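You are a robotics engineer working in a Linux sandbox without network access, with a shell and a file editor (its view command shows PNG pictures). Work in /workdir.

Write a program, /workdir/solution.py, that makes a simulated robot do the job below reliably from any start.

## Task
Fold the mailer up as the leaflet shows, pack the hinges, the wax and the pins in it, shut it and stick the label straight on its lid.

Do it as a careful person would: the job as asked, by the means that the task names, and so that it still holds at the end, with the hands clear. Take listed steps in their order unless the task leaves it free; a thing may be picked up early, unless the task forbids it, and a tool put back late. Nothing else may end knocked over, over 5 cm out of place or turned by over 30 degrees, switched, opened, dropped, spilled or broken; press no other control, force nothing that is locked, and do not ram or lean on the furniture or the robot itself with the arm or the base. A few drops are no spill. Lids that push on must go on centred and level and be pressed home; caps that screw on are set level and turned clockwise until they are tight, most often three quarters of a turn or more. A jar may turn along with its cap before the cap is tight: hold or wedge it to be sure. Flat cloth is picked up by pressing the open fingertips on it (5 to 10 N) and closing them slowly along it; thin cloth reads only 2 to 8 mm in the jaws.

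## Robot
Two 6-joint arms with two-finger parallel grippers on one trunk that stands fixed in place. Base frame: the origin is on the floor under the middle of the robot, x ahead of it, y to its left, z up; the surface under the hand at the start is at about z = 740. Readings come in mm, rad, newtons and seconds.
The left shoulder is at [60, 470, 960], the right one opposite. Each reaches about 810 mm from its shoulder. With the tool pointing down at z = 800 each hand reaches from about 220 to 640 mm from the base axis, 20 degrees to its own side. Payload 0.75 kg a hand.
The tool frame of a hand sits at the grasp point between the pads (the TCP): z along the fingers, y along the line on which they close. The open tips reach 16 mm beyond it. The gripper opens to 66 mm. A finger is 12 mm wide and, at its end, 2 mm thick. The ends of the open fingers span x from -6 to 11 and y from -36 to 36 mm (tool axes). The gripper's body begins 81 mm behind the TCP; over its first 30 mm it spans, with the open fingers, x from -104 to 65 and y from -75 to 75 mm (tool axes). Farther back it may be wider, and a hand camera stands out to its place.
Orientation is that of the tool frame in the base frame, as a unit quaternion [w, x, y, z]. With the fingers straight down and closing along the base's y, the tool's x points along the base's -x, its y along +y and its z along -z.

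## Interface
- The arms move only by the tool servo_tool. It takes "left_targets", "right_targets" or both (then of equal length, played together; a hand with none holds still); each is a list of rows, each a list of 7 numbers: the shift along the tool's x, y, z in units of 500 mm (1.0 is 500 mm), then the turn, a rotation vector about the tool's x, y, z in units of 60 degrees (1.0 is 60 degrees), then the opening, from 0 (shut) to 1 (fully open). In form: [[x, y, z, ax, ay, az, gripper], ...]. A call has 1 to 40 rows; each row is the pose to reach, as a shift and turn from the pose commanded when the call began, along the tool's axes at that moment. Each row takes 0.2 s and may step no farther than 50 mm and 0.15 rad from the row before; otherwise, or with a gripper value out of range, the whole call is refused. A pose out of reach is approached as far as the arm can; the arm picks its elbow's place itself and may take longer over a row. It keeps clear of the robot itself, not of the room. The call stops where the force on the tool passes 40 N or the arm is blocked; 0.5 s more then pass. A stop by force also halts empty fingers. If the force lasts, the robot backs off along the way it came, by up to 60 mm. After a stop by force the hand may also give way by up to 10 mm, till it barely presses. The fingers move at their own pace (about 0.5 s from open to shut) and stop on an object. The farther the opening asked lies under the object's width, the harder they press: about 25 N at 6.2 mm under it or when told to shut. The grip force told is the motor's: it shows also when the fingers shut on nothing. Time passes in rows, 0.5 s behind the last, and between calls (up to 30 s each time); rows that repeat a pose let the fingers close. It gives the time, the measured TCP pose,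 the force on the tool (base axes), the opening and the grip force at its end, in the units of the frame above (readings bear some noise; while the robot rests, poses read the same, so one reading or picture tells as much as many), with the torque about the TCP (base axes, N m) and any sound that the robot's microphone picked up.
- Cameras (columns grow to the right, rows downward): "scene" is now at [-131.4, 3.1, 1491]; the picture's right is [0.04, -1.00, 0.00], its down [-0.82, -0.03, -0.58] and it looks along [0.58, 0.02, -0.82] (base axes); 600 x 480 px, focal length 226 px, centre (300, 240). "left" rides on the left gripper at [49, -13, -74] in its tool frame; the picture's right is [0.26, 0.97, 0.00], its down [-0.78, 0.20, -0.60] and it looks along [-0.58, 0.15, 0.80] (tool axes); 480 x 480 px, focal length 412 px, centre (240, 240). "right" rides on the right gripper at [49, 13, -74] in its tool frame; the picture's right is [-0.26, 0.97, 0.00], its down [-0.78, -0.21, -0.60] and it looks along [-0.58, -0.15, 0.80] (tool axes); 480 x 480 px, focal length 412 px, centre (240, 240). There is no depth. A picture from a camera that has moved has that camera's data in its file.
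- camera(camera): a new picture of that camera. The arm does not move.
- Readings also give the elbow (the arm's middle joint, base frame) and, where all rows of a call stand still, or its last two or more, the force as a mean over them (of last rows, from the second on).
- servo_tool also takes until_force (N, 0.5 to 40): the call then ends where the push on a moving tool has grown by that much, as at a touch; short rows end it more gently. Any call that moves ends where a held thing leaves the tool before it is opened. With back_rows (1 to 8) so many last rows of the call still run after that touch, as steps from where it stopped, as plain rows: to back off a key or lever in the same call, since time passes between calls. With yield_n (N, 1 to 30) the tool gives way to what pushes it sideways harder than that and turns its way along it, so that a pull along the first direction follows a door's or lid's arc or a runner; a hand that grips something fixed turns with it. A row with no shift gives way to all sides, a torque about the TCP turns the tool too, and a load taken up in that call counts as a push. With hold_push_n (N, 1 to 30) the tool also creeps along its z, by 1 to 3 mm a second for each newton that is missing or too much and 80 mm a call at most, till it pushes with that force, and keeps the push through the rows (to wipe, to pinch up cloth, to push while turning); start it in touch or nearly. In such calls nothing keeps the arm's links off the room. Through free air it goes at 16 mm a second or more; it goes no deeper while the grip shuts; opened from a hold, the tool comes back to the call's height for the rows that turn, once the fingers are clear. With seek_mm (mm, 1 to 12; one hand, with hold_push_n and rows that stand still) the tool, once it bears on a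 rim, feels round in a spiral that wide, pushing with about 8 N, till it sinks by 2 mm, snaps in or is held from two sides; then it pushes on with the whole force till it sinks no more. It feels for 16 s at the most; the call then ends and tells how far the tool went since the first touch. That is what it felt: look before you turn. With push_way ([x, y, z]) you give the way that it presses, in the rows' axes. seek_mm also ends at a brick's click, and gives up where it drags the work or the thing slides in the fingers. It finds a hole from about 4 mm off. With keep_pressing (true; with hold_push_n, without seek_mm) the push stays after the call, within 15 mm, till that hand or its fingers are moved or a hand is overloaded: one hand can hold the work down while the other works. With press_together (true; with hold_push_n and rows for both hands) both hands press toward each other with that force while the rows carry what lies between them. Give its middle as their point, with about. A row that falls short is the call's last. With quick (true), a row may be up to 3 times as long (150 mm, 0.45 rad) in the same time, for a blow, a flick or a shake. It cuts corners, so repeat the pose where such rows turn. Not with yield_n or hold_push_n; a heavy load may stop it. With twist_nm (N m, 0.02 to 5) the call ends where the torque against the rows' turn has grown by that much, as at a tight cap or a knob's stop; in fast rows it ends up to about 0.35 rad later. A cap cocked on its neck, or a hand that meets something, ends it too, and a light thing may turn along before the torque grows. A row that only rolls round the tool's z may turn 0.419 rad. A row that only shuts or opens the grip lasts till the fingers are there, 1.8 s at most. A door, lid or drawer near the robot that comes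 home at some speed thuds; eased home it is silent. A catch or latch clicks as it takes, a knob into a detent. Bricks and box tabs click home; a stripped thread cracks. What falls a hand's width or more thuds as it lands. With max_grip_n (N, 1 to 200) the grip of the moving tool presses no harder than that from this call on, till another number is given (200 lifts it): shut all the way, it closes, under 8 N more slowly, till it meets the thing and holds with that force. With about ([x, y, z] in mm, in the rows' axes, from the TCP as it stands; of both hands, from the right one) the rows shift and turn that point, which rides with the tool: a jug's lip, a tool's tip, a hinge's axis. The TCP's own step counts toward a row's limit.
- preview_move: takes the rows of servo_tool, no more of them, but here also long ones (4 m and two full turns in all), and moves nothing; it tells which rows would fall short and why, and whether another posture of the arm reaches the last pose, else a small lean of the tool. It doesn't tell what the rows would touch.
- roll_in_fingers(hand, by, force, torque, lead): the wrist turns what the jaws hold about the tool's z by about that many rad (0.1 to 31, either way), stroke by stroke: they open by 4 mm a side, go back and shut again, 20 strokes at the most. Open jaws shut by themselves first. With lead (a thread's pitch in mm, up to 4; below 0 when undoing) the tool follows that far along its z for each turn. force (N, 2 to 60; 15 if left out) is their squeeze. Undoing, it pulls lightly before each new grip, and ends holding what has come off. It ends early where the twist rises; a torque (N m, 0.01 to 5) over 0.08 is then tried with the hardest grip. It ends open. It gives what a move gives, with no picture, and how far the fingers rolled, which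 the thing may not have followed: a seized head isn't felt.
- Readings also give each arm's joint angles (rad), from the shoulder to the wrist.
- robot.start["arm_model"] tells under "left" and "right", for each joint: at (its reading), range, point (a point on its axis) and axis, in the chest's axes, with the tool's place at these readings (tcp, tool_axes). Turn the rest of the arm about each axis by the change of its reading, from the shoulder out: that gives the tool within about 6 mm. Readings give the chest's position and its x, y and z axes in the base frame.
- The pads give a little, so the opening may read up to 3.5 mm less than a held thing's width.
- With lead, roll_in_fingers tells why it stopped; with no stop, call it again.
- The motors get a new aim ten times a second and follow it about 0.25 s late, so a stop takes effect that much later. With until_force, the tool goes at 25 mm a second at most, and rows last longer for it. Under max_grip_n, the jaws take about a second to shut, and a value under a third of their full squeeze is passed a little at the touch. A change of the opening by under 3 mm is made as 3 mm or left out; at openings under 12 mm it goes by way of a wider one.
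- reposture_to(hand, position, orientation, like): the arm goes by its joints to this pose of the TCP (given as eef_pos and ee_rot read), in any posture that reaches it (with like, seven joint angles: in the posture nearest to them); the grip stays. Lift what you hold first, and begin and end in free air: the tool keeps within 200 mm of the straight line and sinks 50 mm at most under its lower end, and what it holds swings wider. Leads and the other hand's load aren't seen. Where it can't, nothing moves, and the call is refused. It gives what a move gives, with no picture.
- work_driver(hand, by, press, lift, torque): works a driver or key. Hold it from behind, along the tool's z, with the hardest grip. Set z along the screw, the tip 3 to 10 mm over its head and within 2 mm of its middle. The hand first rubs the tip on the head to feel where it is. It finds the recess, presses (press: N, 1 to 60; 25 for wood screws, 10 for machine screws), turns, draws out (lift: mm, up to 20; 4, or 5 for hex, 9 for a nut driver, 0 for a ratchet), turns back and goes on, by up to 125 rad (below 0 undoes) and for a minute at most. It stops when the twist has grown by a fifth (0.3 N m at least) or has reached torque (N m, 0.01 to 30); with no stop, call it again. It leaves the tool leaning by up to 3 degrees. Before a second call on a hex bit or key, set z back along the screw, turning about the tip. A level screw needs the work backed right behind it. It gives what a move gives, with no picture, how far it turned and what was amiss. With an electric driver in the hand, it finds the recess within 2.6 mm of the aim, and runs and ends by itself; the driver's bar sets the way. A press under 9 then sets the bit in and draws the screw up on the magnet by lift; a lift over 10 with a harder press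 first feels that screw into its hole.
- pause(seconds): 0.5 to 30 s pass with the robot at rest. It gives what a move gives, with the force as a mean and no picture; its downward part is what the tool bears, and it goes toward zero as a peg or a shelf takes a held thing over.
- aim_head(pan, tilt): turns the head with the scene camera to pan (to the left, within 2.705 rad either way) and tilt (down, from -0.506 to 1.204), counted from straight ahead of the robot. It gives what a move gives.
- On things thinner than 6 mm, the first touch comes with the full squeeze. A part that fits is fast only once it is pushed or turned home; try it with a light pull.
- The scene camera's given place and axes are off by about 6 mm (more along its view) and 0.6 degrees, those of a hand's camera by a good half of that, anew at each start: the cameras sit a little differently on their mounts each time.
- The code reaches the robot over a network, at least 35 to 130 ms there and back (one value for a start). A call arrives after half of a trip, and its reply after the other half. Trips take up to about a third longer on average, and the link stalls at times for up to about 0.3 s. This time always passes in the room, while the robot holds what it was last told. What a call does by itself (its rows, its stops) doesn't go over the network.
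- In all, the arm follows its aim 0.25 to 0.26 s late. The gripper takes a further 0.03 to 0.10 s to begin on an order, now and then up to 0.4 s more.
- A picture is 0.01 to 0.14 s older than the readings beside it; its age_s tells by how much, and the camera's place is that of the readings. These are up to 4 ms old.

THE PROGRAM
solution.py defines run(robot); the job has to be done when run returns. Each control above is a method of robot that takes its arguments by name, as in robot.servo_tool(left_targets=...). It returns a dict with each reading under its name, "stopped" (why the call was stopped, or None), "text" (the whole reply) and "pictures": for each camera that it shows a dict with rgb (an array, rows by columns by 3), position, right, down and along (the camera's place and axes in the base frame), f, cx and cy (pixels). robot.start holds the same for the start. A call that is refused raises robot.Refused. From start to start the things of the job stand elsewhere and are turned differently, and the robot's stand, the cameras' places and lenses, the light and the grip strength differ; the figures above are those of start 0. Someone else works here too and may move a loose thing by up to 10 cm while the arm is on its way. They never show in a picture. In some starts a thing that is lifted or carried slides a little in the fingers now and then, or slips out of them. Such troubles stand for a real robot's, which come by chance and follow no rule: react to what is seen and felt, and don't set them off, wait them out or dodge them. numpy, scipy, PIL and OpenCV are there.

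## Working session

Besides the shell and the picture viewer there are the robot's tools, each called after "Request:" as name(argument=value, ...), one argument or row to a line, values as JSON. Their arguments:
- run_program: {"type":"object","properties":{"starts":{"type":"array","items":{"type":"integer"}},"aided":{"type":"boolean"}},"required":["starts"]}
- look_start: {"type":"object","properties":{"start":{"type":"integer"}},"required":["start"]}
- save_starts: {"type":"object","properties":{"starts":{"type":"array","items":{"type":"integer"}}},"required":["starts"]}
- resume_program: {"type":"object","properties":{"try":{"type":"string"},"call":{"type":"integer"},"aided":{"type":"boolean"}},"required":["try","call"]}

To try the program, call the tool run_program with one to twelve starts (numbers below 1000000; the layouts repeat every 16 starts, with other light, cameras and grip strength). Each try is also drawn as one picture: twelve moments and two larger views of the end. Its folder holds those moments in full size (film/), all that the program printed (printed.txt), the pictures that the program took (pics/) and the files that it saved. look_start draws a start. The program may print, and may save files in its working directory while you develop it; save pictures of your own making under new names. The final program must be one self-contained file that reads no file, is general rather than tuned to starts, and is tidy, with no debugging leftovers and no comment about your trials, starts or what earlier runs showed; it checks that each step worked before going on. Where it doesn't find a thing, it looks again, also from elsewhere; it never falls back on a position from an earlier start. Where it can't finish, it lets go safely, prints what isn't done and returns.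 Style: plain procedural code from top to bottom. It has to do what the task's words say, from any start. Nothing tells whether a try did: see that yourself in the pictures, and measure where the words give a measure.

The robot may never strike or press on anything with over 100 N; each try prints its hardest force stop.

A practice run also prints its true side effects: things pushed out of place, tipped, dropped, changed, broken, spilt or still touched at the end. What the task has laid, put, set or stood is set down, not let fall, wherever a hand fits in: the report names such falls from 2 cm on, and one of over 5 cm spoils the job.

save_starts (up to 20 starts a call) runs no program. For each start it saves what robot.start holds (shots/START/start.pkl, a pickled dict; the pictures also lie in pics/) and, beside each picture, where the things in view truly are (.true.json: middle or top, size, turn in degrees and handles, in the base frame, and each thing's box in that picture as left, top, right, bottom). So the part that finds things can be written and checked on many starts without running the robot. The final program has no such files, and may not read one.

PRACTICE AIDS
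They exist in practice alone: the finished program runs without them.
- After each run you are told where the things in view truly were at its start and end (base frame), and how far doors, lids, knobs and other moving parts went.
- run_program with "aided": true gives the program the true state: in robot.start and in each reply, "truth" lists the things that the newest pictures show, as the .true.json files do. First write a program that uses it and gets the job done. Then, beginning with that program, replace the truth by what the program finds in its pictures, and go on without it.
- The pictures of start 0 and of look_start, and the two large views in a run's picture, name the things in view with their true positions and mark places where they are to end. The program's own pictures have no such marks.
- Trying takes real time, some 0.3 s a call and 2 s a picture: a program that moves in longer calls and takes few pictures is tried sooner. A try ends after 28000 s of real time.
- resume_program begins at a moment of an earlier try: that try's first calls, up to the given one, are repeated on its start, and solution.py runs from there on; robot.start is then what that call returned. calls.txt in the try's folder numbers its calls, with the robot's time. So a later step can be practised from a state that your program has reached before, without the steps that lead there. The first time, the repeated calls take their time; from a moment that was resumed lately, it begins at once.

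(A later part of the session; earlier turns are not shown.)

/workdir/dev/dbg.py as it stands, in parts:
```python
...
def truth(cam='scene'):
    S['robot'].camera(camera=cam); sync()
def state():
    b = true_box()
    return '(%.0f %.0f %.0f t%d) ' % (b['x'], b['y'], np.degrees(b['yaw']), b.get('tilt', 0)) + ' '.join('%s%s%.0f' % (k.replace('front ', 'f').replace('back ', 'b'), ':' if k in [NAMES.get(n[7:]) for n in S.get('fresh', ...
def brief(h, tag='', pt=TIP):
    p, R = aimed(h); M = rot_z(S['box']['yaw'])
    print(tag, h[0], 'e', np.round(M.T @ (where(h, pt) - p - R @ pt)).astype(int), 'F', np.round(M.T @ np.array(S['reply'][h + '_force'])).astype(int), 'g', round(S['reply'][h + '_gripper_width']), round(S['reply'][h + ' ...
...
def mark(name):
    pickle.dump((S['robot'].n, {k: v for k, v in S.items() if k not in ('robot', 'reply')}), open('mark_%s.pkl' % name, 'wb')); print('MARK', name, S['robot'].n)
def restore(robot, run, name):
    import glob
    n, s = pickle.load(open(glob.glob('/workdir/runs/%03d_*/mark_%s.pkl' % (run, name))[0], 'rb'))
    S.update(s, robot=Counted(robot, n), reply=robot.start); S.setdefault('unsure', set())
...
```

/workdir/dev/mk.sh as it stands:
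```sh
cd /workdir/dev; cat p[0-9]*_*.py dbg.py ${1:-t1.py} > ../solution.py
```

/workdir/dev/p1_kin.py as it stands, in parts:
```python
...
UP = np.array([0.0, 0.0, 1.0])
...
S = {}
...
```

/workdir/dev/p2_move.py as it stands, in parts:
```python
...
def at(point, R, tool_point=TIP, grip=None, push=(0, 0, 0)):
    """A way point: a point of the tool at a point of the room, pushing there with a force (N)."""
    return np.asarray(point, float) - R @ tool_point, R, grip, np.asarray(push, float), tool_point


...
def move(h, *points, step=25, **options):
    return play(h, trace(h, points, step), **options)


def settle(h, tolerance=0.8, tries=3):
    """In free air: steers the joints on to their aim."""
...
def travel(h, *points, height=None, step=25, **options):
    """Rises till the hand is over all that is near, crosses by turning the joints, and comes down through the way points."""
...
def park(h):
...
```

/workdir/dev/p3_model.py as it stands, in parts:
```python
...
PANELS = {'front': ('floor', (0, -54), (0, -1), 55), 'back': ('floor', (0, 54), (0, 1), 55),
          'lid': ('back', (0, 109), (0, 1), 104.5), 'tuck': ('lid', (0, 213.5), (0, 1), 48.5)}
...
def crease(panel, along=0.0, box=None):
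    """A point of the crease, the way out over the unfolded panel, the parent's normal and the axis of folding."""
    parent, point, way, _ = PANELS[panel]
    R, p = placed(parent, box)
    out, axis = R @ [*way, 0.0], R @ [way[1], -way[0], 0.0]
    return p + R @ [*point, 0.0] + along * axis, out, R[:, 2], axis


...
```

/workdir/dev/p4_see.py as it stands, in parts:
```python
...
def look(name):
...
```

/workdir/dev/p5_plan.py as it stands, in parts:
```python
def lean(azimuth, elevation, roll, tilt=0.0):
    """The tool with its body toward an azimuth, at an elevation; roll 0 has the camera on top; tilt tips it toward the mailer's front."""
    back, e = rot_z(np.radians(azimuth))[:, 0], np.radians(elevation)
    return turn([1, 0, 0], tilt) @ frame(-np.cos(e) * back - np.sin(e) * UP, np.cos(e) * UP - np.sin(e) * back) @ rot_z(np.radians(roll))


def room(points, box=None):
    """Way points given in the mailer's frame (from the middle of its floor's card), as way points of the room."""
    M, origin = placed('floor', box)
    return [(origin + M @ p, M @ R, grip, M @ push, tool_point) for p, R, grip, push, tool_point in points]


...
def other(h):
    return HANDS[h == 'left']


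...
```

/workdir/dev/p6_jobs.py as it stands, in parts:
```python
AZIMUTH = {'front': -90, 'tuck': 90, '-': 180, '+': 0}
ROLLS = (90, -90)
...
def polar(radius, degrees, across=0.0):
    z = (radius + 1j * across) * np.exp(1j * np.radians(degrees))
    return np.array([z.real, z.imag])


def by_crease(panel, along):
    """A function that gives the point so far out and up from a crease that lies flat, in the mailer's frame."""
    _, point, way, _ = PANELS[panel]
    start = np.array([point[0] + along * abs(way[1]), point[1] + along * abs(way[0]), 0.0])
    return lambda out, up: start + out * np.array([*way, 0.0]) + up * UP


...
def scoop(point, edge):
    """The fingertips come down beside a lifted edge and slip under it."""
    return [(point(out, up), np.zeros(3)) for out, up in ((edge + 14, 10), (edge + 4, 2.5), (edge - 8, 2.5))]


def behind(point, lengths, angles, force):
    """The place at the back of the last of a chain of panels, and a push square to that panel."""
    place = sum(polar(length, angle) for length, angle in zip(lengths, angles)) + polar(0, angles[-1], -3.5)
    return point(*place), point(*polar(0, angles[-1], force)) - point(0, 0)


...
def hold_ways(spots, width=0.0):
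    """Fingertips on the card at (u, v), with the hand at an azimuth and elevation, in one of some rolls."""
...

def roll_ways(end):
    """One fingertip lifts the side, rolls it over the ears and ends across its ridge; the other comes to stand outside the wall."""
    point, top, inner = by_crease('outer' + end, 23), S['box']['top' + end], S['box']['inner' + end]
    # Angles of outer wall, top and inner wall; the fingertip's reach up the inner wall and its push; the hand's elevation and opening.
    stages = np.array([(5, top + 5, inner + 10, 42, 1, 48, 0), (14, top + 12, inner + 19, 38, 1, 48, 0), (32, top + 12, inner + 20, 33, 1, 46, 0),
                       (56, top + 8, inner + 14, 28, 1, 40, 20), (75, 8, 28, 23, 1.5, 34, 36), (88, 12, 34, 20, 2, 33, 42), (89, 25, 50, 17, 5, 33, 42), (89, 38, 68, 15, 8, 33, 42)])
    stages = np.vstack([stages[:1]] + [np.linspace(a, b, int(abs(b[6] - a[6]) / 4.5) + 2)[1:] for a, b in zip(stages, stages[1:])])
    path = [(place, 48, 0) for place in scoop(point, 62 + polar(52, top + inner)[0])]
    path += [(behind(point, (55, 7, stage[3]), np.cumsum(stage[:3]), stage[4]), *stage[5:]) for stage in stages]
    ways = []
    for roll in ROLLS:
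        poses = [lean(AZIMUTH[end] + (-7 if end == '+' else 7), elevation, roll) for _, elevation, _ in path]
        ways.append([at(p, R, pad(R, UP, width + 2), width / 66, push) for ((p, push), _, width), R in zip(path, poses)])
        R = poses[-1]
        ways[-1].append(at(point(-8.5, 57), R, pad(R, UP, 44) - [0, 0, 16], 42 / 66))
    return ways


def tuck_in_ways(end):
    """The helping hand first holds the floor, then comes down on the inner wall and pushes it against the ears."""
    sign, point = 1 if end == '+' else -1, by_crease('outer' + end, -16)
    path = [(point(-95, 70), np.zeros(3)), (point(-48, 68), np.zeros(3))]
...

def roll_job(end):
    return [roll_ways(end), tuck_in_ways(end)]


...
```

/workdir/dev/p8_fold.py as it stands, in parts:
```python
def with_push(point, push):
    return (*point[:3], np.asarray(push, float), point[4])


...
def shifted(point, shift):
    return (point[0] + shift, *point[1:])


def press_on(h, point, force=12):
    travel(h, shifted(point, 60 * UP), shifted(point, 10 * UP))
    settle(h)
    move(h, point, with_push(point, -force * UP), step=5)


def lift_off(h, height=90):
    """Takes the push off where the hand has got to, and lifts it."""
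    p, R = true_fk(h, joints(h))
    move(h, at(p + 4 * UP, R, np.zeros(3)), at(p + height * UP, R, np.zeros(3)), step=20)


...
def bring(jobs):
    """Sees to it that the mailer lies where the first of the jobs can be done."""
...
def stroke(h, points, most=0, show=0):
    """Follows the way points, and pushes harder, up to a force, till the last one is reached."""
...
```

```bash
cd /workdir; python3 - <<'EOF'
s=open('dev/p6_jobs.py').read()
a=s.index('def roll_ways(end):'); b=s.index('def roll_job')
new='''def roll_ways(end):
    """The shut fingertips lift the side and roll it over the ears, till the finger's sloping face lies across its ridge."""
    point, top, inner = by_crease('outer' + end, 20), S['box']['top' + end], S['box']['inner' + end]
    # Angles of outer wall, top and inner wall; the fingertip's reach up the inner wall and its push; the hand's elevation.
    stages = [(5, top + 5, inner + 10, 42, 1, 48), (14, top + 12, inner + 19, 38, 1, 48), (32, top + 12, inner + 20, 33, 1, 46), (56, top + 8, inner + 14, 28, 1, 42),
              (75, 8, 28, 23, 1.5, 40), (88, 12, 34, 20, 2, 40), (90, 25, 45, 18, 4, 40), (90, 42, 52, 16, 6, 40)]
    path = [(*place, 48) for place in scoop(point, 62 + polar(52, top + inner)[0])]
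    path += [(*behind(point, (55, 7, stage[3]), np.cumsum(stage[:3]), stage[4]), stage[5]) for stage in stages]
    path.append((point(-22, 55), point(-3.5, -11) - point(0, 0), 40))
    return [[at(p, lean(AZIMUTH[end], elevation, roll), grip=0, push=push) for p, push, elevation in path] for roll in ROLLS]


def tuck_in_ways(end):
    """The helping hand first holds the floor, then comes down on the inner wall and pushes it against the ears."""
    sign, point = 1 if end == '+' else -1, by_crease('outer' + end, -17)
    path = [(point(-95, 65), np.zeros(3)), (point(-48, 60), np.zeros(3))]
    path += [behind(point, (55, 7, 40), (90, 170, angle), force) for angle, force in ((205, 0.5), (222, 2), (240, 3), (256, 4), (270, 5))]
    return [hold_ways([(-sign * 32, -14, 90 + sign * 90, 74, [-90 * sign])])[0] + [at(p, lean(90 + sign * 90, 49, -90 * sign), grip=0, push=push) for p, push in path]]


'''
open('dev/p6_jobs.py','w').write(s[:a]+new+s[b:])
EOF
cat > dev/t1.py <<'EOF'
def run(robot):
    restore(robot, 56, 'square'); S['only'] = [k for k in PANELS if k[-1] == '-'] + ['front', 'back', 'lid']
    h, way, helper = bring([roll_job('-')])
    mark('brought')
    points, helper, g = room(way), room(helper), other(h)
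    inward = -crease('outer-')[1]
    park(h)
    press_on(g, helper[0])
    travel(h, shifted(points[0], 15 * UP), points[0]); settle(h)
    stroke(h, points[1:], show=3)
    mark('over')
    lift_off(g, 15)
    move(g, *helper[1:3]); settle(g)
    stroke(g, helper[3:], show=4)
    mark('in')
    for f in (17, 23, 28):
        move(h, with_push(points[-1], -f * UP + 5 * inward), step=5); truth(); brief(h, 'press %d' % f)
    look(g)
    move(g, with_push(helper[-3], (0, 0, 0))); truth(); brief(g, 'let go')
    lift_off(h, 40); truth(); brief(h, 'off')
    park(g); park(h); truth(); print(state())
    mark('rolled')
EOF
sh dev/mk.sh
```

```text
(no output)
```

Request:
resume_program(
  try="056_start7",
  call=421,
  aided=true,
)

```text
start 7: the program crashed; ended at 1136 s after 56 calls; force stops 1, the hardest at 44 N; side effects: parcel left inner is still touched; picture: runs/058_start7/film.png
truly, at the start (base frame, mm): mailer middle [365.0, 29.0, 741.0], turned -107.0 degrees; hinges middle [320.0, 397.0, 753.0], turned -41.0 degrees; mailer inside top [369.0, 28.0, 743.0], turned -107.0 degrees; wax middle [482.0, 465.0, 750.0], turned -83.0 degrees; pins middle [619.0, 186.0, 752.0], turned 80.0 degrees; label middle [417.0, -301.0, 815.0], turned -75.0 degrees; mailer left inner wall middle [420.0, 207.0, 741.0], turned to 0.0 degrees (shut 90.0, open 0.0); mailer left wall top middle [411.0, 179.0, 741.0], turned to 0.0 degrees (shut 90.0, open 0.0); mailer left front ear middle [324.0, 166.0, 741.0], turned to -0.0 degrees (shut 90.0, open 0.0); mailer left outer wall middle [402.0, 149.0, 741.0], turned to -0.0 degrees (shut 90.0, open 0.0); mailer right front ear middle [253.0, -61.0, 741.0], turned to -0.0 degrees (shut 90.0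, open 0.0); mailer right outer wall middle [327.0, -92.0, 741.0], turned to -0.0 degrees (shut 90.0, open 0.0); mailer front wall middle [287.0, 53.0, 741.0], turned to 0.0 degrees (shut 90.0, open 0.0); mailer right wall top middle [318.0, -121.0, 741.0], turned to 0.0 degrees (shut 90.0, open 0.0); mailer left back ear middle [477.0, 118.0, 741.0], turned to 0.0 degrees (shut 90.0, open 0.0); mailer right inner wall middle [309.0, -150.0, 741.0], turned to 0.0 degrees (shut 90.0, open 0.0)
truly, at the end (base frame, mm): mailer middle [456.0, 97.0, 741.0], turned 74.0 degrees; hinges middle [519.0, 587.0, 753.0], turned 0.0 degrees; mailer inside top [452.0, 98.0, 743.0], turned 74.0 degrees; wax middle [397.0, 573.0, 750.0], turned -1.0 degrees; pins middle [400.0, 488.0, 752.0], turned 180.0 degrees; label middle [418.0, -300.0, 815.0], turned -75.0 degrees; mailer left inner wall middle [435.0, 24.0, 779.0], turned to 63.5 degrees (shut 90.0, open 0.0); mailer left wall top middle [429.0, 2.0, 798.0], turned to 74.8 degrees (shut 90.0, open 0.0); mailer left back ear middle [398.0, 14.0, 770.0], turned to 88.8 degrees (shut 90.0, open 0.0); mailer left front ear middle [462.0, -4.0, 770.0], turned to 88.9 degrees (shut 90.0, open 0.0); mailer left outer wall middle [429.0, 1.0, 769.0], turned to 86.6 degrees (shut 90.0, open 0.0); mailer front wall middle [511.0, 81.0, 769.0], turned to 83.4 degrees (shut 90.0, open 0.0); mailer back wall middle [401.0, 113.0, 769.0], turned to 83.4 degrees (shut 90.0, open 0.0); mailer left lid wing middle [334.0, 21.0, 835.0], turned to -0.0 degrees (shut 90.0, open 0.0); mailer lid middle [364.0, 123.0, 834.0], turned to -36.6 degrees (shut 90.0, open 0.0); mailer tuck flap middle [320.0, 136.0, 895.0], turned to 20.5 degrees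 (shut 90.0, open 0.0)
truly, parts that move: mailer left inner wall turns from 90 (shut) to 0 (open) degrees: 0 at the start, 0 to 79.7 on the way, 63.5 at the end; mailer left wall top turns from 90 (shut) to 0 (open) degrees: 0 at the start, 0 to 86.2 on the way, 74.8 at the end; mailer left front ear turns from 90 (shut) to 0 (open) degrees: -0 at the start, -0 to 90.7 on the way, 88.9 at the end; mailer left outer wall turns from 90 (shut) to 0 (open) degrees: -0 at the start, -0 to 90.5 on the way, 86.6 at the end; mailer right front ear turns from 90 (shut) to 0 (open) degrees: -0 at the start, -7.2 to -0 on the way, -7.2 at the end; mailer right outer wall turns from 90 (shut) to 0 (open) degrees: -0 at the start, -0 to 0.1 on the way, 0 at the end; mailer front wall turns from 90 (shut) to 0 (open) degrees: 0 at the start, 0 to 92.6 on the way, 83.4 at the end; mailer right wall top turns from 90 (shut) to 0 (open) degrees: 0 at the start, 0 to 0.4 on the way, 0.4 at the end
seen [0.4 1.7 0.2] 174 0.72 0.48
MARK brought 440
0 r e [ 3  4 -3] F [-4  3  6] g 0 25 (441 134 91 t0) front:83 back:80 lid?-37 fear-:90 bear-:90 outer-:90 top-:25 inner-:44
1 r e [-2  5 -9] F [0 2 6] g 0 25 (441 134 91 t0) front:83 back:80 lid?-37 fear-:90 bear-:89 outer-:83 top-:64 inner-:52
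2 r e [ 2  4 -2] F [-2  0 15] g 0 24 (441 134 91 t0) front:83 back:81 lid?-37 fear-:90 bear-:100 outer-:88 top-:68 inner-:44
end 11.5 N r e [ 2  4 -2] F [-2  0 15] g 0 24 (441 134 91 t0) front:83 back:81 lid?-37 fear-:90 bear-:100 outer-:88 top-:68 inner-:43
MARK over 457
0 l e [-1  0  0] F [4 4 3] g 0 23 (441 134 91 t0) front:83 back:82 lid:-37 fear-:90 bear-:90 outer-:88 top-:83 inner-:48
1 l e [-1  0 -1] F [7 4 5] g 0 23 (441 134 90 t0) front:83 back:82 lid:-37 fear-:89 bear-:89 outer-:88 top-:84 inner-:66
2 l e [-5  1  1] F [7 6 4] g 0 23 (447 130 87 t0) front:83 back:83 lid:-37 fear-:89 bear-:90 outer-:89 top-:85 inner-:80
3 l e [-4 -1  4] F [9 2 3] g 0 23 (459 122 79 t0) front:83 back:83 lid:-37 fear-:89 bear-:89 outer-:89 top-:86 inner-:79
end 5.0 N l e [-4 -1  4] F [9 2 3] g 0 23 (459 122 79 t0) front:83 back:83 lid:-37 fear-:89 bear-:89 outer-:89 top-:86 inner-:79
MARK in 472
press 17 r e [ 2  5 -4] F [ 0 -4 22] g 0 25 (460 120 77 t0) front:83 back:83 lid:-37 fear-:89 bear-:89 outer-:89 top-:86 inner-:79
press 23 r e [ 1  6 -5] F [-2 -2 32] g 0 25 (461 120 77 t1) front:83 back:83 lid:-37 fear-:89 bear-:89 outer-:89 top-:86 inner-:79
STOP stopped in row 2 (right hand): the force on the tool passed its limit at 44 N (the readings are from after the stop); the commanded pose is now the measured one []
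Traceback (most recent call last):
  File "solution.py", line 1169, in run
    move(h, with_push(points[-1], -f * UP + 5 * inward), step=5); truth(); brief(h, 'press %d' % f)
    ~~~~^^^^^^^^^^^^^^^^^^^^^^^^^^^^^^^^^^^^^^^^^^^^^^^^^^^^^^^^
  File "solution.py", line 220, in move
    return play(h, trace(h, points, step), **options)
  File "solution.py", line 203, in play
    return halted(h, reply)
  File "solution.py", line 215, in halted
    raise Bumped(reply['stopped'])
<run_path>.Bumped: stopped in row 2 (right hand): the force on the tool passed its limit at 44 N (the readings are from after the stop); the commanded pose is now the measured one
```

```bash
cd /workdir; wc -l dev/*.py; cat dev/t1.py; cat dev/p2_move.py
```

```text
  101 dev/base0.py
   42 dev/c1.py
   20 dev/c2.py
   47 dev/c3.py
   19 dev/c4.py
   25 dev/cal1.py
   49 dev/clr.py
   42 dev/dbg.py
   13 dev/err0.py
   38 dev/err1.py
   16 dev/err2.py
   82 dev/fit0.py
   18 dev/geo.py
   17 dev/kin.py
   14 dev/mont.py
   34 dev/off.py
  137 dev/p1_kin.py
  141 dev/p2_move.py
   75 dev/p3_model.py
  204 dev/p4_see.py
  105 dev/p5_plan.py
  150 dev/p6_jobs.py
   67 dev/p7_look.py
  171 dev/p8_fold.py
   60 dev/p9_pack.py
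   14 dev/stiff.py
   19 dev/t0.py
   22 dev/t1.py
   15 dev/top.py
   17 dev/v1.py
   13 dev/v2.py
   14 dev/v3.py
   18 dev/v4.py
   13 dev/v5.py
    6 dev/v6.py
   12 dev/v7.py
 1850 total
def run(robot):
    restore(robot, 56, 'square'); S['only'] = [k for k in PANELS if k[-1] == '-'] + ['front', 'back', 'lid']
    h, way, helper = bring([roll_job('-')])
    mark('brought')
    points, helper, g = room(way), room(helper), other(h)
    inward = -crease('outer-')[1]
    park(h)
    press_on(g, helper[0])
    travel(h, shifted(points[0], 15 * UP), points[0]); settle(h)
    stroke(h, points[1:], show=3)
    mark('over')
    lift_off(g, 15)
    move(g, *helper[1:3]); settle(g)
    stroke(g, helper[3:], show=4)
    mark('in')
    for f in (17, 23, 28):
        move(h, with_push(points[-1], -f * UP + 5 * inward), step=5); truth(); brief(h, 'press %d' % f)
    look(g)
    move(g, with_push(helper[-3], (0, 0, 0))); truth(); brief(g, 'let go')
    lift_off(h, 40); truth(); brief(h, 'off')
    park(g); park(h); truth(); print(state())
    mark('rolled')

def begin(robot):
    S.update(robot=robot, reply=robot.start, cal={'scene': np.zeros(6)}, places=[], unsure=set(), dice=np.random.default_rng(1), sent={}, aim={}, grip={}, push={}, way={}, sag={}, lag={}, mount={})
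    for h in HANDS:
        p, R = read_pose(robot.start, h)
        pic = robot.start['pictures'][h]
        S['cal'][h] = np.zeros(18)
        S['sent'][h] = (p, R)
        S['aim'][h] = joints(h)
        S['grip'][h] = 1.0
        S['push'][h] = np.zeros(3)
        S['way'][h] = np.zeros(6)
        S['sag'][h] = np.radians([0, 0.35, -0.05, 0, 0.1, 0])
        S['lag'][h] = np.radians([0.1, 0.8, 0.5, 0.15, 0.28, 0.15])
        S['mount'][h] = (R.T @ (pic['position'] - p), R.T @ pic_axes(pic))


def pic_axes(pic):
    return Rot.from_matrix(np.array([pic['right'], pic['down'], pic['along']]).T).as_matrix()


def aimed(h):
    return true_fk(h, S['aim'][h])


def at(point, R, tool_point=TIP, grip=None, push=(0, 0, 0)):
    """A way point: a point of the tool at a point of the room, pushing there with a force (N)."""
    return np.asarray(point, float) - R @ tool_point, R, grip, np.asarray(push, float), tool_point


def trace(h, points, step, after=None):
    """Rows of joint angles, opening and extra deflection along straight lines through the way points."""
    q, grip, push = after[:3] if after else (S['aim'][h], S['grip'][h], S['push'][h])
    p, R = true_fk(h, q)
    rows = []
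    for p1, R1, grip1, push1, tool_point in points:
        spin = logm(R.T @ R1)
        a, b = p + R @ tool_point, p1 + R1 @ tool_point
        n = int(np.ceil(max(1, np.linalg.norm(b - a) / step, np.linalg.norm(spin) / min(0.11, step / 120), np.linalg.norm(push1 - push) / 4)))
        grip = grip if grip1 is None else grip1
        for t in np.arange(1, n + 1) / n:
            Rt, force = R @ expm(spin * t), push + (push1 - push) * t
            q = true_ik(h, a + (b - a) * t - Rt @ tool_point, Rt, q)
            rows.append((q, grip, force, jacobian(h, q, tool_point)[:3].T @ force / 1000 / STIFFNESS))
        p, R, push = p1, R1, push1
    return rows


def play(h, rows, **options):
    """Sends rows to an arm, leading each joint by the lag that its friction causes."""
    (p0, R0), q0, way, steps = S['sent'][h], S['aim'][h], S['way'][h], []
    for (q, grip, force, deflection), (next_q, *_) in zip(rows, rows[1:] + rows[-1:]):
        way = np.clip(way + ((next_q - q0) / np.radians(0.02) if force.any() else (q - q0) / np.radians(0.06)), -1, 1)
        p, R = fk(h, q + way * S['lag'][h] - S['sag'][h] + deflection)
        spin = logm(R0.T @ R)
        n = int(max(np.linalg.norm(p - p0) / 48, np.linalg.norm(spin) / 0.145)) + 1
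        steps += [(p0 + (p - p0) * t, R0 @ expm(spin * t), float(grip)) for t in np.arange(1, n + 1) / n]
        p0, R0, q0 = p, R, q
    S['aim'][h], S['way'][h], S['grip'][h], S['push'][h] = q, way, grip, force
    for first in range(0, len(steps), 40):
        (p0, R0), part = S['sent'][h], steps[first:first + 40]
        targets = [[*map(float, R0.T @ (p - p0) / 500), *map(float, logm(R0.T @ R) / np.radians(60)), grip] for p, R, grip in part]
        S['reply'] = reply = S['robot'].servo_tool(**{h + '_targets': targets}, **options)
        S['sent'][h] = part[-1][:2]
        if reply['stopped'] or 'short by' in reply['text']:
            return halted(h, reply)
    return True


def halted(h, reply):
    """After a stop the hands' commands are their measured poses. A touch that was asked for is no bump."""
    print('STOP', reply['stopped'], [x for x in reply['text'].split('\n') if 'short' in x])
    for hand in HANDS if reply['stopped'] else [h]:
        if hand == h or hand in reply['stopped']:
            S['sent'][hand], S['aim'][hand], S['push'][hand] = read_pose(reply, hand), joints(hand), np.zeros(3)
        S['unsure'].add(hand)
    if 'limit' in (reply['stopped'] or '') or 'blocked' in (reply['stopped'] or ''):
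        raise Bumped(reply['stopped'])
    return False


def move(h, *points, step=25, **options):
    return play(h, trace(h, points, step), **options)


def settle(h, tolerance=0.8, tries=3):
    """In free air: steers the joints on to their aim."""
    goal, sag = S['aim'][h], S['sag'][h]
    for k in range(tries):
        q = joints(h)
        if np.linalg.norm(fk(h, goal)[0] - fk(h, q)[0]) < tolerance:
            break
        short = np.sign(goal - q) == np.sign(S['way'][h])
        S['sag'][h] = S['sag'][h] + np.clip(q - goal, -0.02, 0.02) * short
        S['aim'][h] = q
        play(h, [(goal, S['grip'][h], np.zeros(3), np.zeros(6))])
    S['sag'][h] = sag


def jaws(h, width, force=200):
    """Only opens or shuts the grip, and gives the opening that it comes to."""
    S['grip'][h] = width / 66
    S['reply'] = S['robot'].servo_tool(**{h + '_targets': [[0, 0, 0, 0, 0, 0, width / 66]]}, max_grip_n=force)
    return S['reply'][h + '_gripper_width']


def wait(seconds):
    S['reply'] = S['robot'].pause(seconds=seconds)



def travel(h, *points, height=None, step=25, **options):
    """Rises till the hand is over all that is near, crosses by turning the joints, and comes down through the way points."""
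    height = TABLE + (max(rims(S['box'])[0][:, 2].max() - TABLE + 25, 110) if height is None else height)

    def lifted(p, R):
        return p + UP * max(height - (p + np.vstack([BODY, TIP]) @ R.T)[:, 2].min(), 0), R

    p0, R0 = lifted(*aimed(h))
    rows = trace(h, [at(p0, R0, np.zeros(3))], 30)
    q0, q1 = rows[-1][0], true_ik(h, *lifted(*points[0][:2]))
    n = int(np.ceil(max(1, np.abs(q1 - q0) @ [14, 12, 10, 8, 8, 7.5] * 0.75, np.abs(q1 - q0).max() * 9)))
    grip = S['grip'][h] if points[0][2] is None else points[0][2]
    for t in np.arange(1, n + 1) / n:
        q = q0 + (q1 - q0) * t
        rows.append((true_ik(h, *lifted(*true_fk(h, q)), q), grip, np.zeros(3), np.zeros(6)))
    return play(h, rows + trace(h, points, step, rows[-1]), **options)


def park(h):
    home = at([230, 480 * SIDE[h], 1060], DOWN, grip=1)
    if np.linalg.norm(aimed(h)[0] - home[0]) > 25:
        travel(h, home)
    if h in S['unsure']:
        S['unsure'].remove(h)
        print('sync', h, np.degrees(joints(h) - S['aim'][h]))
        p, R = S['sent'][h] = fk(h, S['aim'][h])
        S['reply'] = S['robot'].reposture_to(hand=h, position=p.tolist(), orientation=np.roll(Rot.from_matrix(R).as_quat(), 1).tolist(), like=np.insert(S['aim'][h], 2, 0).tolist())
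        print('sync', h, np.degrees(joints(h) - S['aim'][h]))
```

```bash
cd /workdir; cat dev/p3_model.py dev/p6_jobs.py
```

```text
# Panels of the blank: parent, a point of the crease (u, v), the way away from the crease, and the panel's length.
PANELS = {'front': ('floor', (0, -54), (0, -1), 55), 'back': ('floor', (0, 54), (0, 1), 55),
          'lid': ('back', (0, 109), (0, 1), 104.5), 'tuck': ('lid', (0, 213.5), (0, 1), 48.5)}
for end, sign in (('-', -1), ('+', 1)):
    PANELS.update({'front ear' + end: ('front', (95 * sign, -75), (sign, 0), 48), 'back ear' + end: ('back', (95 * sign, 75), (sign, 0), 48),
                   'outer' + end: ('floor', (98 * sign, 0), (sign, 0), 55), 'top' + end: ('outer' + end, (153 * sign, 0), (sign, 0), 7),
                   'inner' + end: ('top' + end, (160 * sign, 0), (sign, 0), 52), 'wing' + end: ('lid', (87 * sign, 173), (sign, 0), 46)})


def placed(panel, box=None):
    """Turn and shift that take a panel's points from the flat layout (u, v, w over the card's middle) to the room."""
    box = S['box'] if box is None else box
    if panel == 'floor':
        return rot_z(box['yaw']), np.array([box['x'], box['y'], TABLE + 1.5])
    parent, point, way, _ = PANELS[panel]
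    R, p = placed(parent, box)
    fold, point = expm(np.radians(box[panel]) * np.array([way[1], -way[0], 0])), np.array([*point, 0.0])
    return R @ fold, p + R @ (point - fold @ point)


def spot(panel, u, v, w=0.0, box=None):
    R, p = placed(panel, box)
    return p + R @ [u, v, w]


def crease(panel, along=0.0, box=None):
    """A point of the crease, the way out over the unfolded panel, the parent's normal and the axis of folding."""
    parent, point, way, _ = PANELS[panel]
    R, p = placed(parent, box)
    out, axis = R @ [*way, 0.0], R @ [way[1], -way[0], 0.0]
    return p + R @ [*point, 0.0] + along * axis, out, R[:, 2], axis


def both_halves(half):
    return half + [(-u, v) for u, v in half[::-1] if u]


SHAPES = {'floor': both_halves([(98, -54), (98, 54)]), 'front': both_halves([(0, -97), (8, -100), (12, -109), (95, -109), (95, -54)]),
          'back': both_halves([(95, 54), (95, 109)]), 'lid': both_halves([(87, 109), (87, 213.5)]),
          'tuck': both_halves([(83, 213.5), (83, 240), (80, 251), (72, 259), (61, 262)])}
for end, sign in (('-', -1), ('+', 1)):
    EAR = [(95, 56), (143, 58), (143, 90), (120, 104), (95, 106)]
    for name, shape in (('back ear', EAR), ('front ear', [(u, -v) for u, v in EAR]), ('outer', [(98, -54), (153, -54), (153, 54), (98, 54)]),
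                        ('top', [(153, -51), (160, -51), (160, 51), (153, 51)]),
                        ('inner', [(160, -51), (212, -48), (212, -39), (214, -38), (214, -18), (212, -17), (212, 17), (214, 18), (214, 38), (212, 39), (212, 48), (160, 51)]),
                        ('wing', [(87, 110), (100, 114), (112, 124), (124, 140), (133, 156), (133, 191), (87, 206)])):
        SHAPES[name + end] = [(u * sign, v) for u, v in shape]


def rim_points(shape, step=4.0):
    """Points along the longer edges of a shape, and the edges' directions there."""
    points, ways = [], []
    for a, b in zip(np.array(shape, float), np.roll(shape, -1, 0)):
        length = np.linalg.norm(b - a)
        for t in np.linspace(2.5, length - 2.5, int(length / step)) if length > 8 else []:
            points.append([*(a + (b - a) * t / length), 0])
            ways.append([*((b - a) / length), 0])
    return np.array(points), np.array(ways)


RIMS = {panel: rim_points(shape) for panel, shape in SHAPES.items()}
RIM_OWNER = np.concatenate([[panel] * len(RIMS[panel][0]) for panel in RIMS])


def rims(box):
    """All rim points of the mailer in the room, with their edges' directions and their panels' normals."""
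    poses = {panel: placed(panel, box) for panel in RIMS}
    return (np.vstack([RIMS[k][0] @ R.T + p for k, (R, p) in poses.items()]), np.vstack([RIMS[k][1] @ R.T for k, (R, p) in poses.items()]),
            np.vstack([np.tile(R[:, 2], (len(RIMS[k][0]), 1)) for k, (R, p) in poses.items()]))


def at_origin(box):
    return dict(box, x=0.0, y=0.0, yaw=0.0)


AZIMUTH = {'front': -90, 'tuck': 90, '-': 180, '+': 0}
ROLLS = (90, -90)


def pad(R, toward, width=66.0):
    """The tip of the finger that lies toward a direction."""
    return np.array([2.0, np.sign(R[:, 1] @ toward) * width / 2, 16.0])


def polar(radius, degrees, across=0.0):
    z = (radius + 1j * across) * np.exp(1j * np.radians(degrees))
    return np.array([z.real, z.imag])


def by_crease(panel, along):
    """A function that gives the point so far out and up from a crease that lies flat, in the mailer's frame."""
    _, point, way, _ = PANELS[panel]
    start = np.array([point[0] + along * abs(way[1]), point[1] + along * abs(way[0]), 0.0])
    return lambda out, up: start + out * np.array([*way, 0.0]) + up * UP


def pinch_ways(panel):
    """One fingertip on the card inside the crease, the other beyond the flap's edge; then the hand tips over."""
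    azimuth, ways = AZIMUTH.get(panel, AZIMUTH.get(panel[-1])), []
    for along in {'front': (-70, -30, 30, 70), 'tuck': (-45, 0, 45)}.get(panel, (-5,)):
        foot = by_crease(panel, along)(PANELS[panel][3] - 62.5, 1.5)
        for roll in ROLLS:
            poses = [lean(azimuth, elevation, roll) for elevation in (87, 107, 125)]
            ways.append([at(foot, R, pad(poses[0], -rot_z(np.radians(azimuth))[:, 0]), push=-20 * UP) for R in poses])
    return ways


def scoop(point, edge):
    """The fingertips come down beside a lifted edge and slip under it."""
    return [(point(out, up), np.zeros(3)) for out, up in ((edge + 14, 10), (edge + 4, 2.5), (edge - 8, 2.5))]


def behind(point, lengths, angles, force):
    """The place at the back of the last of a chain of panels, and a push square to that panel."""
    place = sum(polar(length, angle) for length, angle in zip(lengths, angles)) + polar(0, angles[-1], -3.5)
    return point(*place), point(*polar(0, angles[-1], force)) - point(0, 0)


def front_ways(u):
    point = by_crease('front', u)
    path = scoop(point, polar(55, S['box']['front'])[0]) + [behind(point, [r], [a], 5) for r, a in ((45, 25), (43, 45), (43, 70), (43, 95), (43, 120), (44, 137), (45, 148))]
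    return [[at(p, lean(azimuth, 48, roll), grip=0, push=push) for p, push in path] for roll in ROLLS for azimuth in (-90, -110, -70)]


def back_ways():
    """One stroke raises wall and lid by the tuck flap; a second one goes in under the lid and folds the wall itself."""
    point = by_crease('back', 0)
    first = scoop(point, 159.5 + polar(48.5, S['box']['tuck'])[0])
    first += [behind(point, (55, 104.5, reach), angles, 1) for reach, *angles in ((36, 5, 9, 34), (33, 13, 22, 51), (30, 29, 43, 76), (29, 49, 65, 98), (29, 69, 88, 122), (29, 88, 108, 142))]
    second = [(point(*place), np.zeros(3)) for place in (polar(188, 85), polar(192, 55), (160, 70), (125, 26), (60, 26))]
    second += [behind(point, [r], [a], force) for r, a, force in ((40, 60, 2), (44, 90, 5), (46, 110, 5), (46, 128, 6), (47, 140, 8), (47, 150, 9))]
    return [[at(p, lean(azimuth, e, roll), grip=0, push=push) for path, e in ((first, 47), (second, 38)) for p, push in path] for roll in ROLLS for azimuth in (90, 70, 110)]


def hold_ways(spots, width=0.0):
    """Fingertips on the card at (u, v), with the hand at an azimuth and elevation, in one of some rolls."""
    ways = []
    for u, v, azimuth, elevation, rolls in spots:
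        for roll in rolls:
            R = lean(azimuth, elevation, roll)
            lowest = np.array([8.0 if R[2, 0] < -0.05 else -4.0 if R[2, 0] > 0.05 else 2.0, -2 * np.sign(np.round(R[2, 1], 1)), 16.0])
            ways.append([at([u, v, 1.5], R, lowest, width / 66)])
    return ways


def back_job():
    low, high = (hold_ways([(0, -38, azimuth, elevation, ROLLS) for azimuth in (-90, -75, -105)]) for elevation in (52, 72))
    return [back_ways(), [a + b for a, b in zip(low, high)]]


def front_job():
    return [front_ways(45), hold_ways([(-62, 21, 195, 65, [-90]), (-62, 16, 180, 74, [-90])])]


def ear_ways(ear):
    """The shut fingertips come in from the side behind an ear, and sweep it round over the floor."""
    sign, fore, now = 1 if ear[-1] == '+' else -1, 1 if ear.startswith('back') else -1, S['box'][ear]
    path = [(85, now - 12, 0), (39, now - 28, 0)] + [(37 - angle / 50, angle, 1.7) for angle in np.linspace(now + 5, 152, 7)]
    ways = []
    for roll in (90 * sign, 180, -90 * sign)[:3 if fore > 0 else 2]:
        ways.append([])
        for radius, angle, force in path:
            (out, inward), push = polar(radius, angle, -5), polar(0, angle, force)
            swing = np.interp(angle, (0, 152), (-10, 18))
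            ways[-1].append(at([sign * (95 + out), fore * (54 - inward), 20], lean(90 - sign * (90 + fore * swing), 43, roll), grip=0, push=[sign * push[0], -fore * push[1], 0]))
    return ways


def side_holds(end):
    sign = 1 if end == '+' else -1
    return hold_ways([(-sign * 40, v, 90 + sign * (90 + swing), 77, (0, -90 * sign)) for v, swing in ((-10, 0), (-5, 25))])


def ear_job(ear):
    return [ear_ways(ear), side_holds(ear[-1])]


def square_ways():
    """The open fingertips on the top edges of the two ears of one end."""
    return [[at([95 * sign, 0, 50], lean(azimuth, elevation, roll), grip=1)] for sign in (-1, 1) for azimuth, elevation in ((0, 90), (0, 76), (180, 76)) for roll in (0, 180)]


def roll_ways(end):
    """The shut fingertips lift the side and roll it over the ears, till the finger's sloping face lies across its ridge."""
    point, top, inner = by_crease('outer' + end, 20), S['box']['top' + end], S['box']['inner' + end]
    # Angles of outer wall, top and inner wall; the fingertip's reach up the inner wall and its push; the hand's elevation.
    stages = [(5, top + 5, inner + 10, 42, 1, 48), (14, top + 12, inner + 19, 38, 1, 48), (32, top + 12, inner + 20, 33, 1, 46), (56, top + 8, inner + 14, 28, 1, 42),
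              (75, 8, 28, 23, 1.5, 40), (88, 12, 34, 20, 2, 40), (90, 25, 45, 18, 4, 40), (90, 42, 52, 16, 6, 40)]
    path = [(*place, 48) for place in scoop(point, 62 + polar(52, top + inner)[0])]
    path += [(*behind(point, (55, 7, stage[3]), np.cumsum(stage[:3]), stage[4]), stage[5]) for stage in stages]
    path.append((point(-22, 55), point(-3.5, -11) - point(0, 0), 40))
    return [[at(p, lean(AZIMUTH[end], elevation, roll), grip=0, push=push) for p, push, elevation in path] for roll in ROLLS]


def tuck_in_ways(end):
    """The helping hand first holds the floor, then comes down on the inner wall and pushes it against the ears."""
    sign, point = 1 if end == '+' else -1, by_crease('outer' + end, -17)
    path = [(point(-95, 65), np.zeros(3)), (point(-48, 60), np.zeros(3))]
    path += [behind(point, (55, 7, 40), (90, 170, angle), force) for angle, force in ((205, 0.5), (222, 2), (240, 3), (256, 4), (270, 5))]
    return [hold_ways([(-sign * 32, -14, 90 + sign * 90, 74, [-90 * sign])])[0] + [at(p, lean(90 + sign * 90, 49, -90 * sign), grip=0, push=push) for p, push in path]]


def roll_job(end):
    return [roll_ways(end), tuck_in_ways(end)]


def turning_holds(sense):
    """One fingertip pins the card; the other stands on the table behind an edge and pushes it round."""
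    box, ways = S['box'], []
    holds = [((125, -39), (190, -59))] + [((-128, -18), (-152, -79))] * (abs(box['front']) < 45)
    holds += [((-125, 39), (-190, 59)), ((68, 168), (92, 230)), ((-57, 181), (-119, 206))] * (box['back'] < 20)
    for pin, pusher in holds:
        pin, pusher = np.array([pin[0] * sense, pin[1], 1.5]), np.array([pusher[0] * sense, pusher[1], -1.5])
        across = unit(pusher - pin)
        for finger in (-1, 1):
            for tilt in (0, -22, 22):
                R = turn(across, tilt) @ frame(-UP + across * across[2], np.cross(finger * across, -UP))
                ways.append([at(pin, R, np.array([2 - 6 * np.sign(np.round(R[2, 0], 1)), -34.0 * finger, 16]), 1)])
    return ways


def wall_grips():
    """The jaws round the top of the standing front wall."""
    turns = [(u, turn([0, 1, 0], pitch) @ lean(0, 90, roll)) for u in (-32, 32) for pitch in (0, -25, 25) for roll in (0, 180)]
    return [[at(spot('front', u, -90, box=at_origin(S['box'])) - UP * (TABLE + 1.5), turn([1, 0, 0], 90 - S['box']['front']) @ R, grip=0)] for u, R in turns]
```

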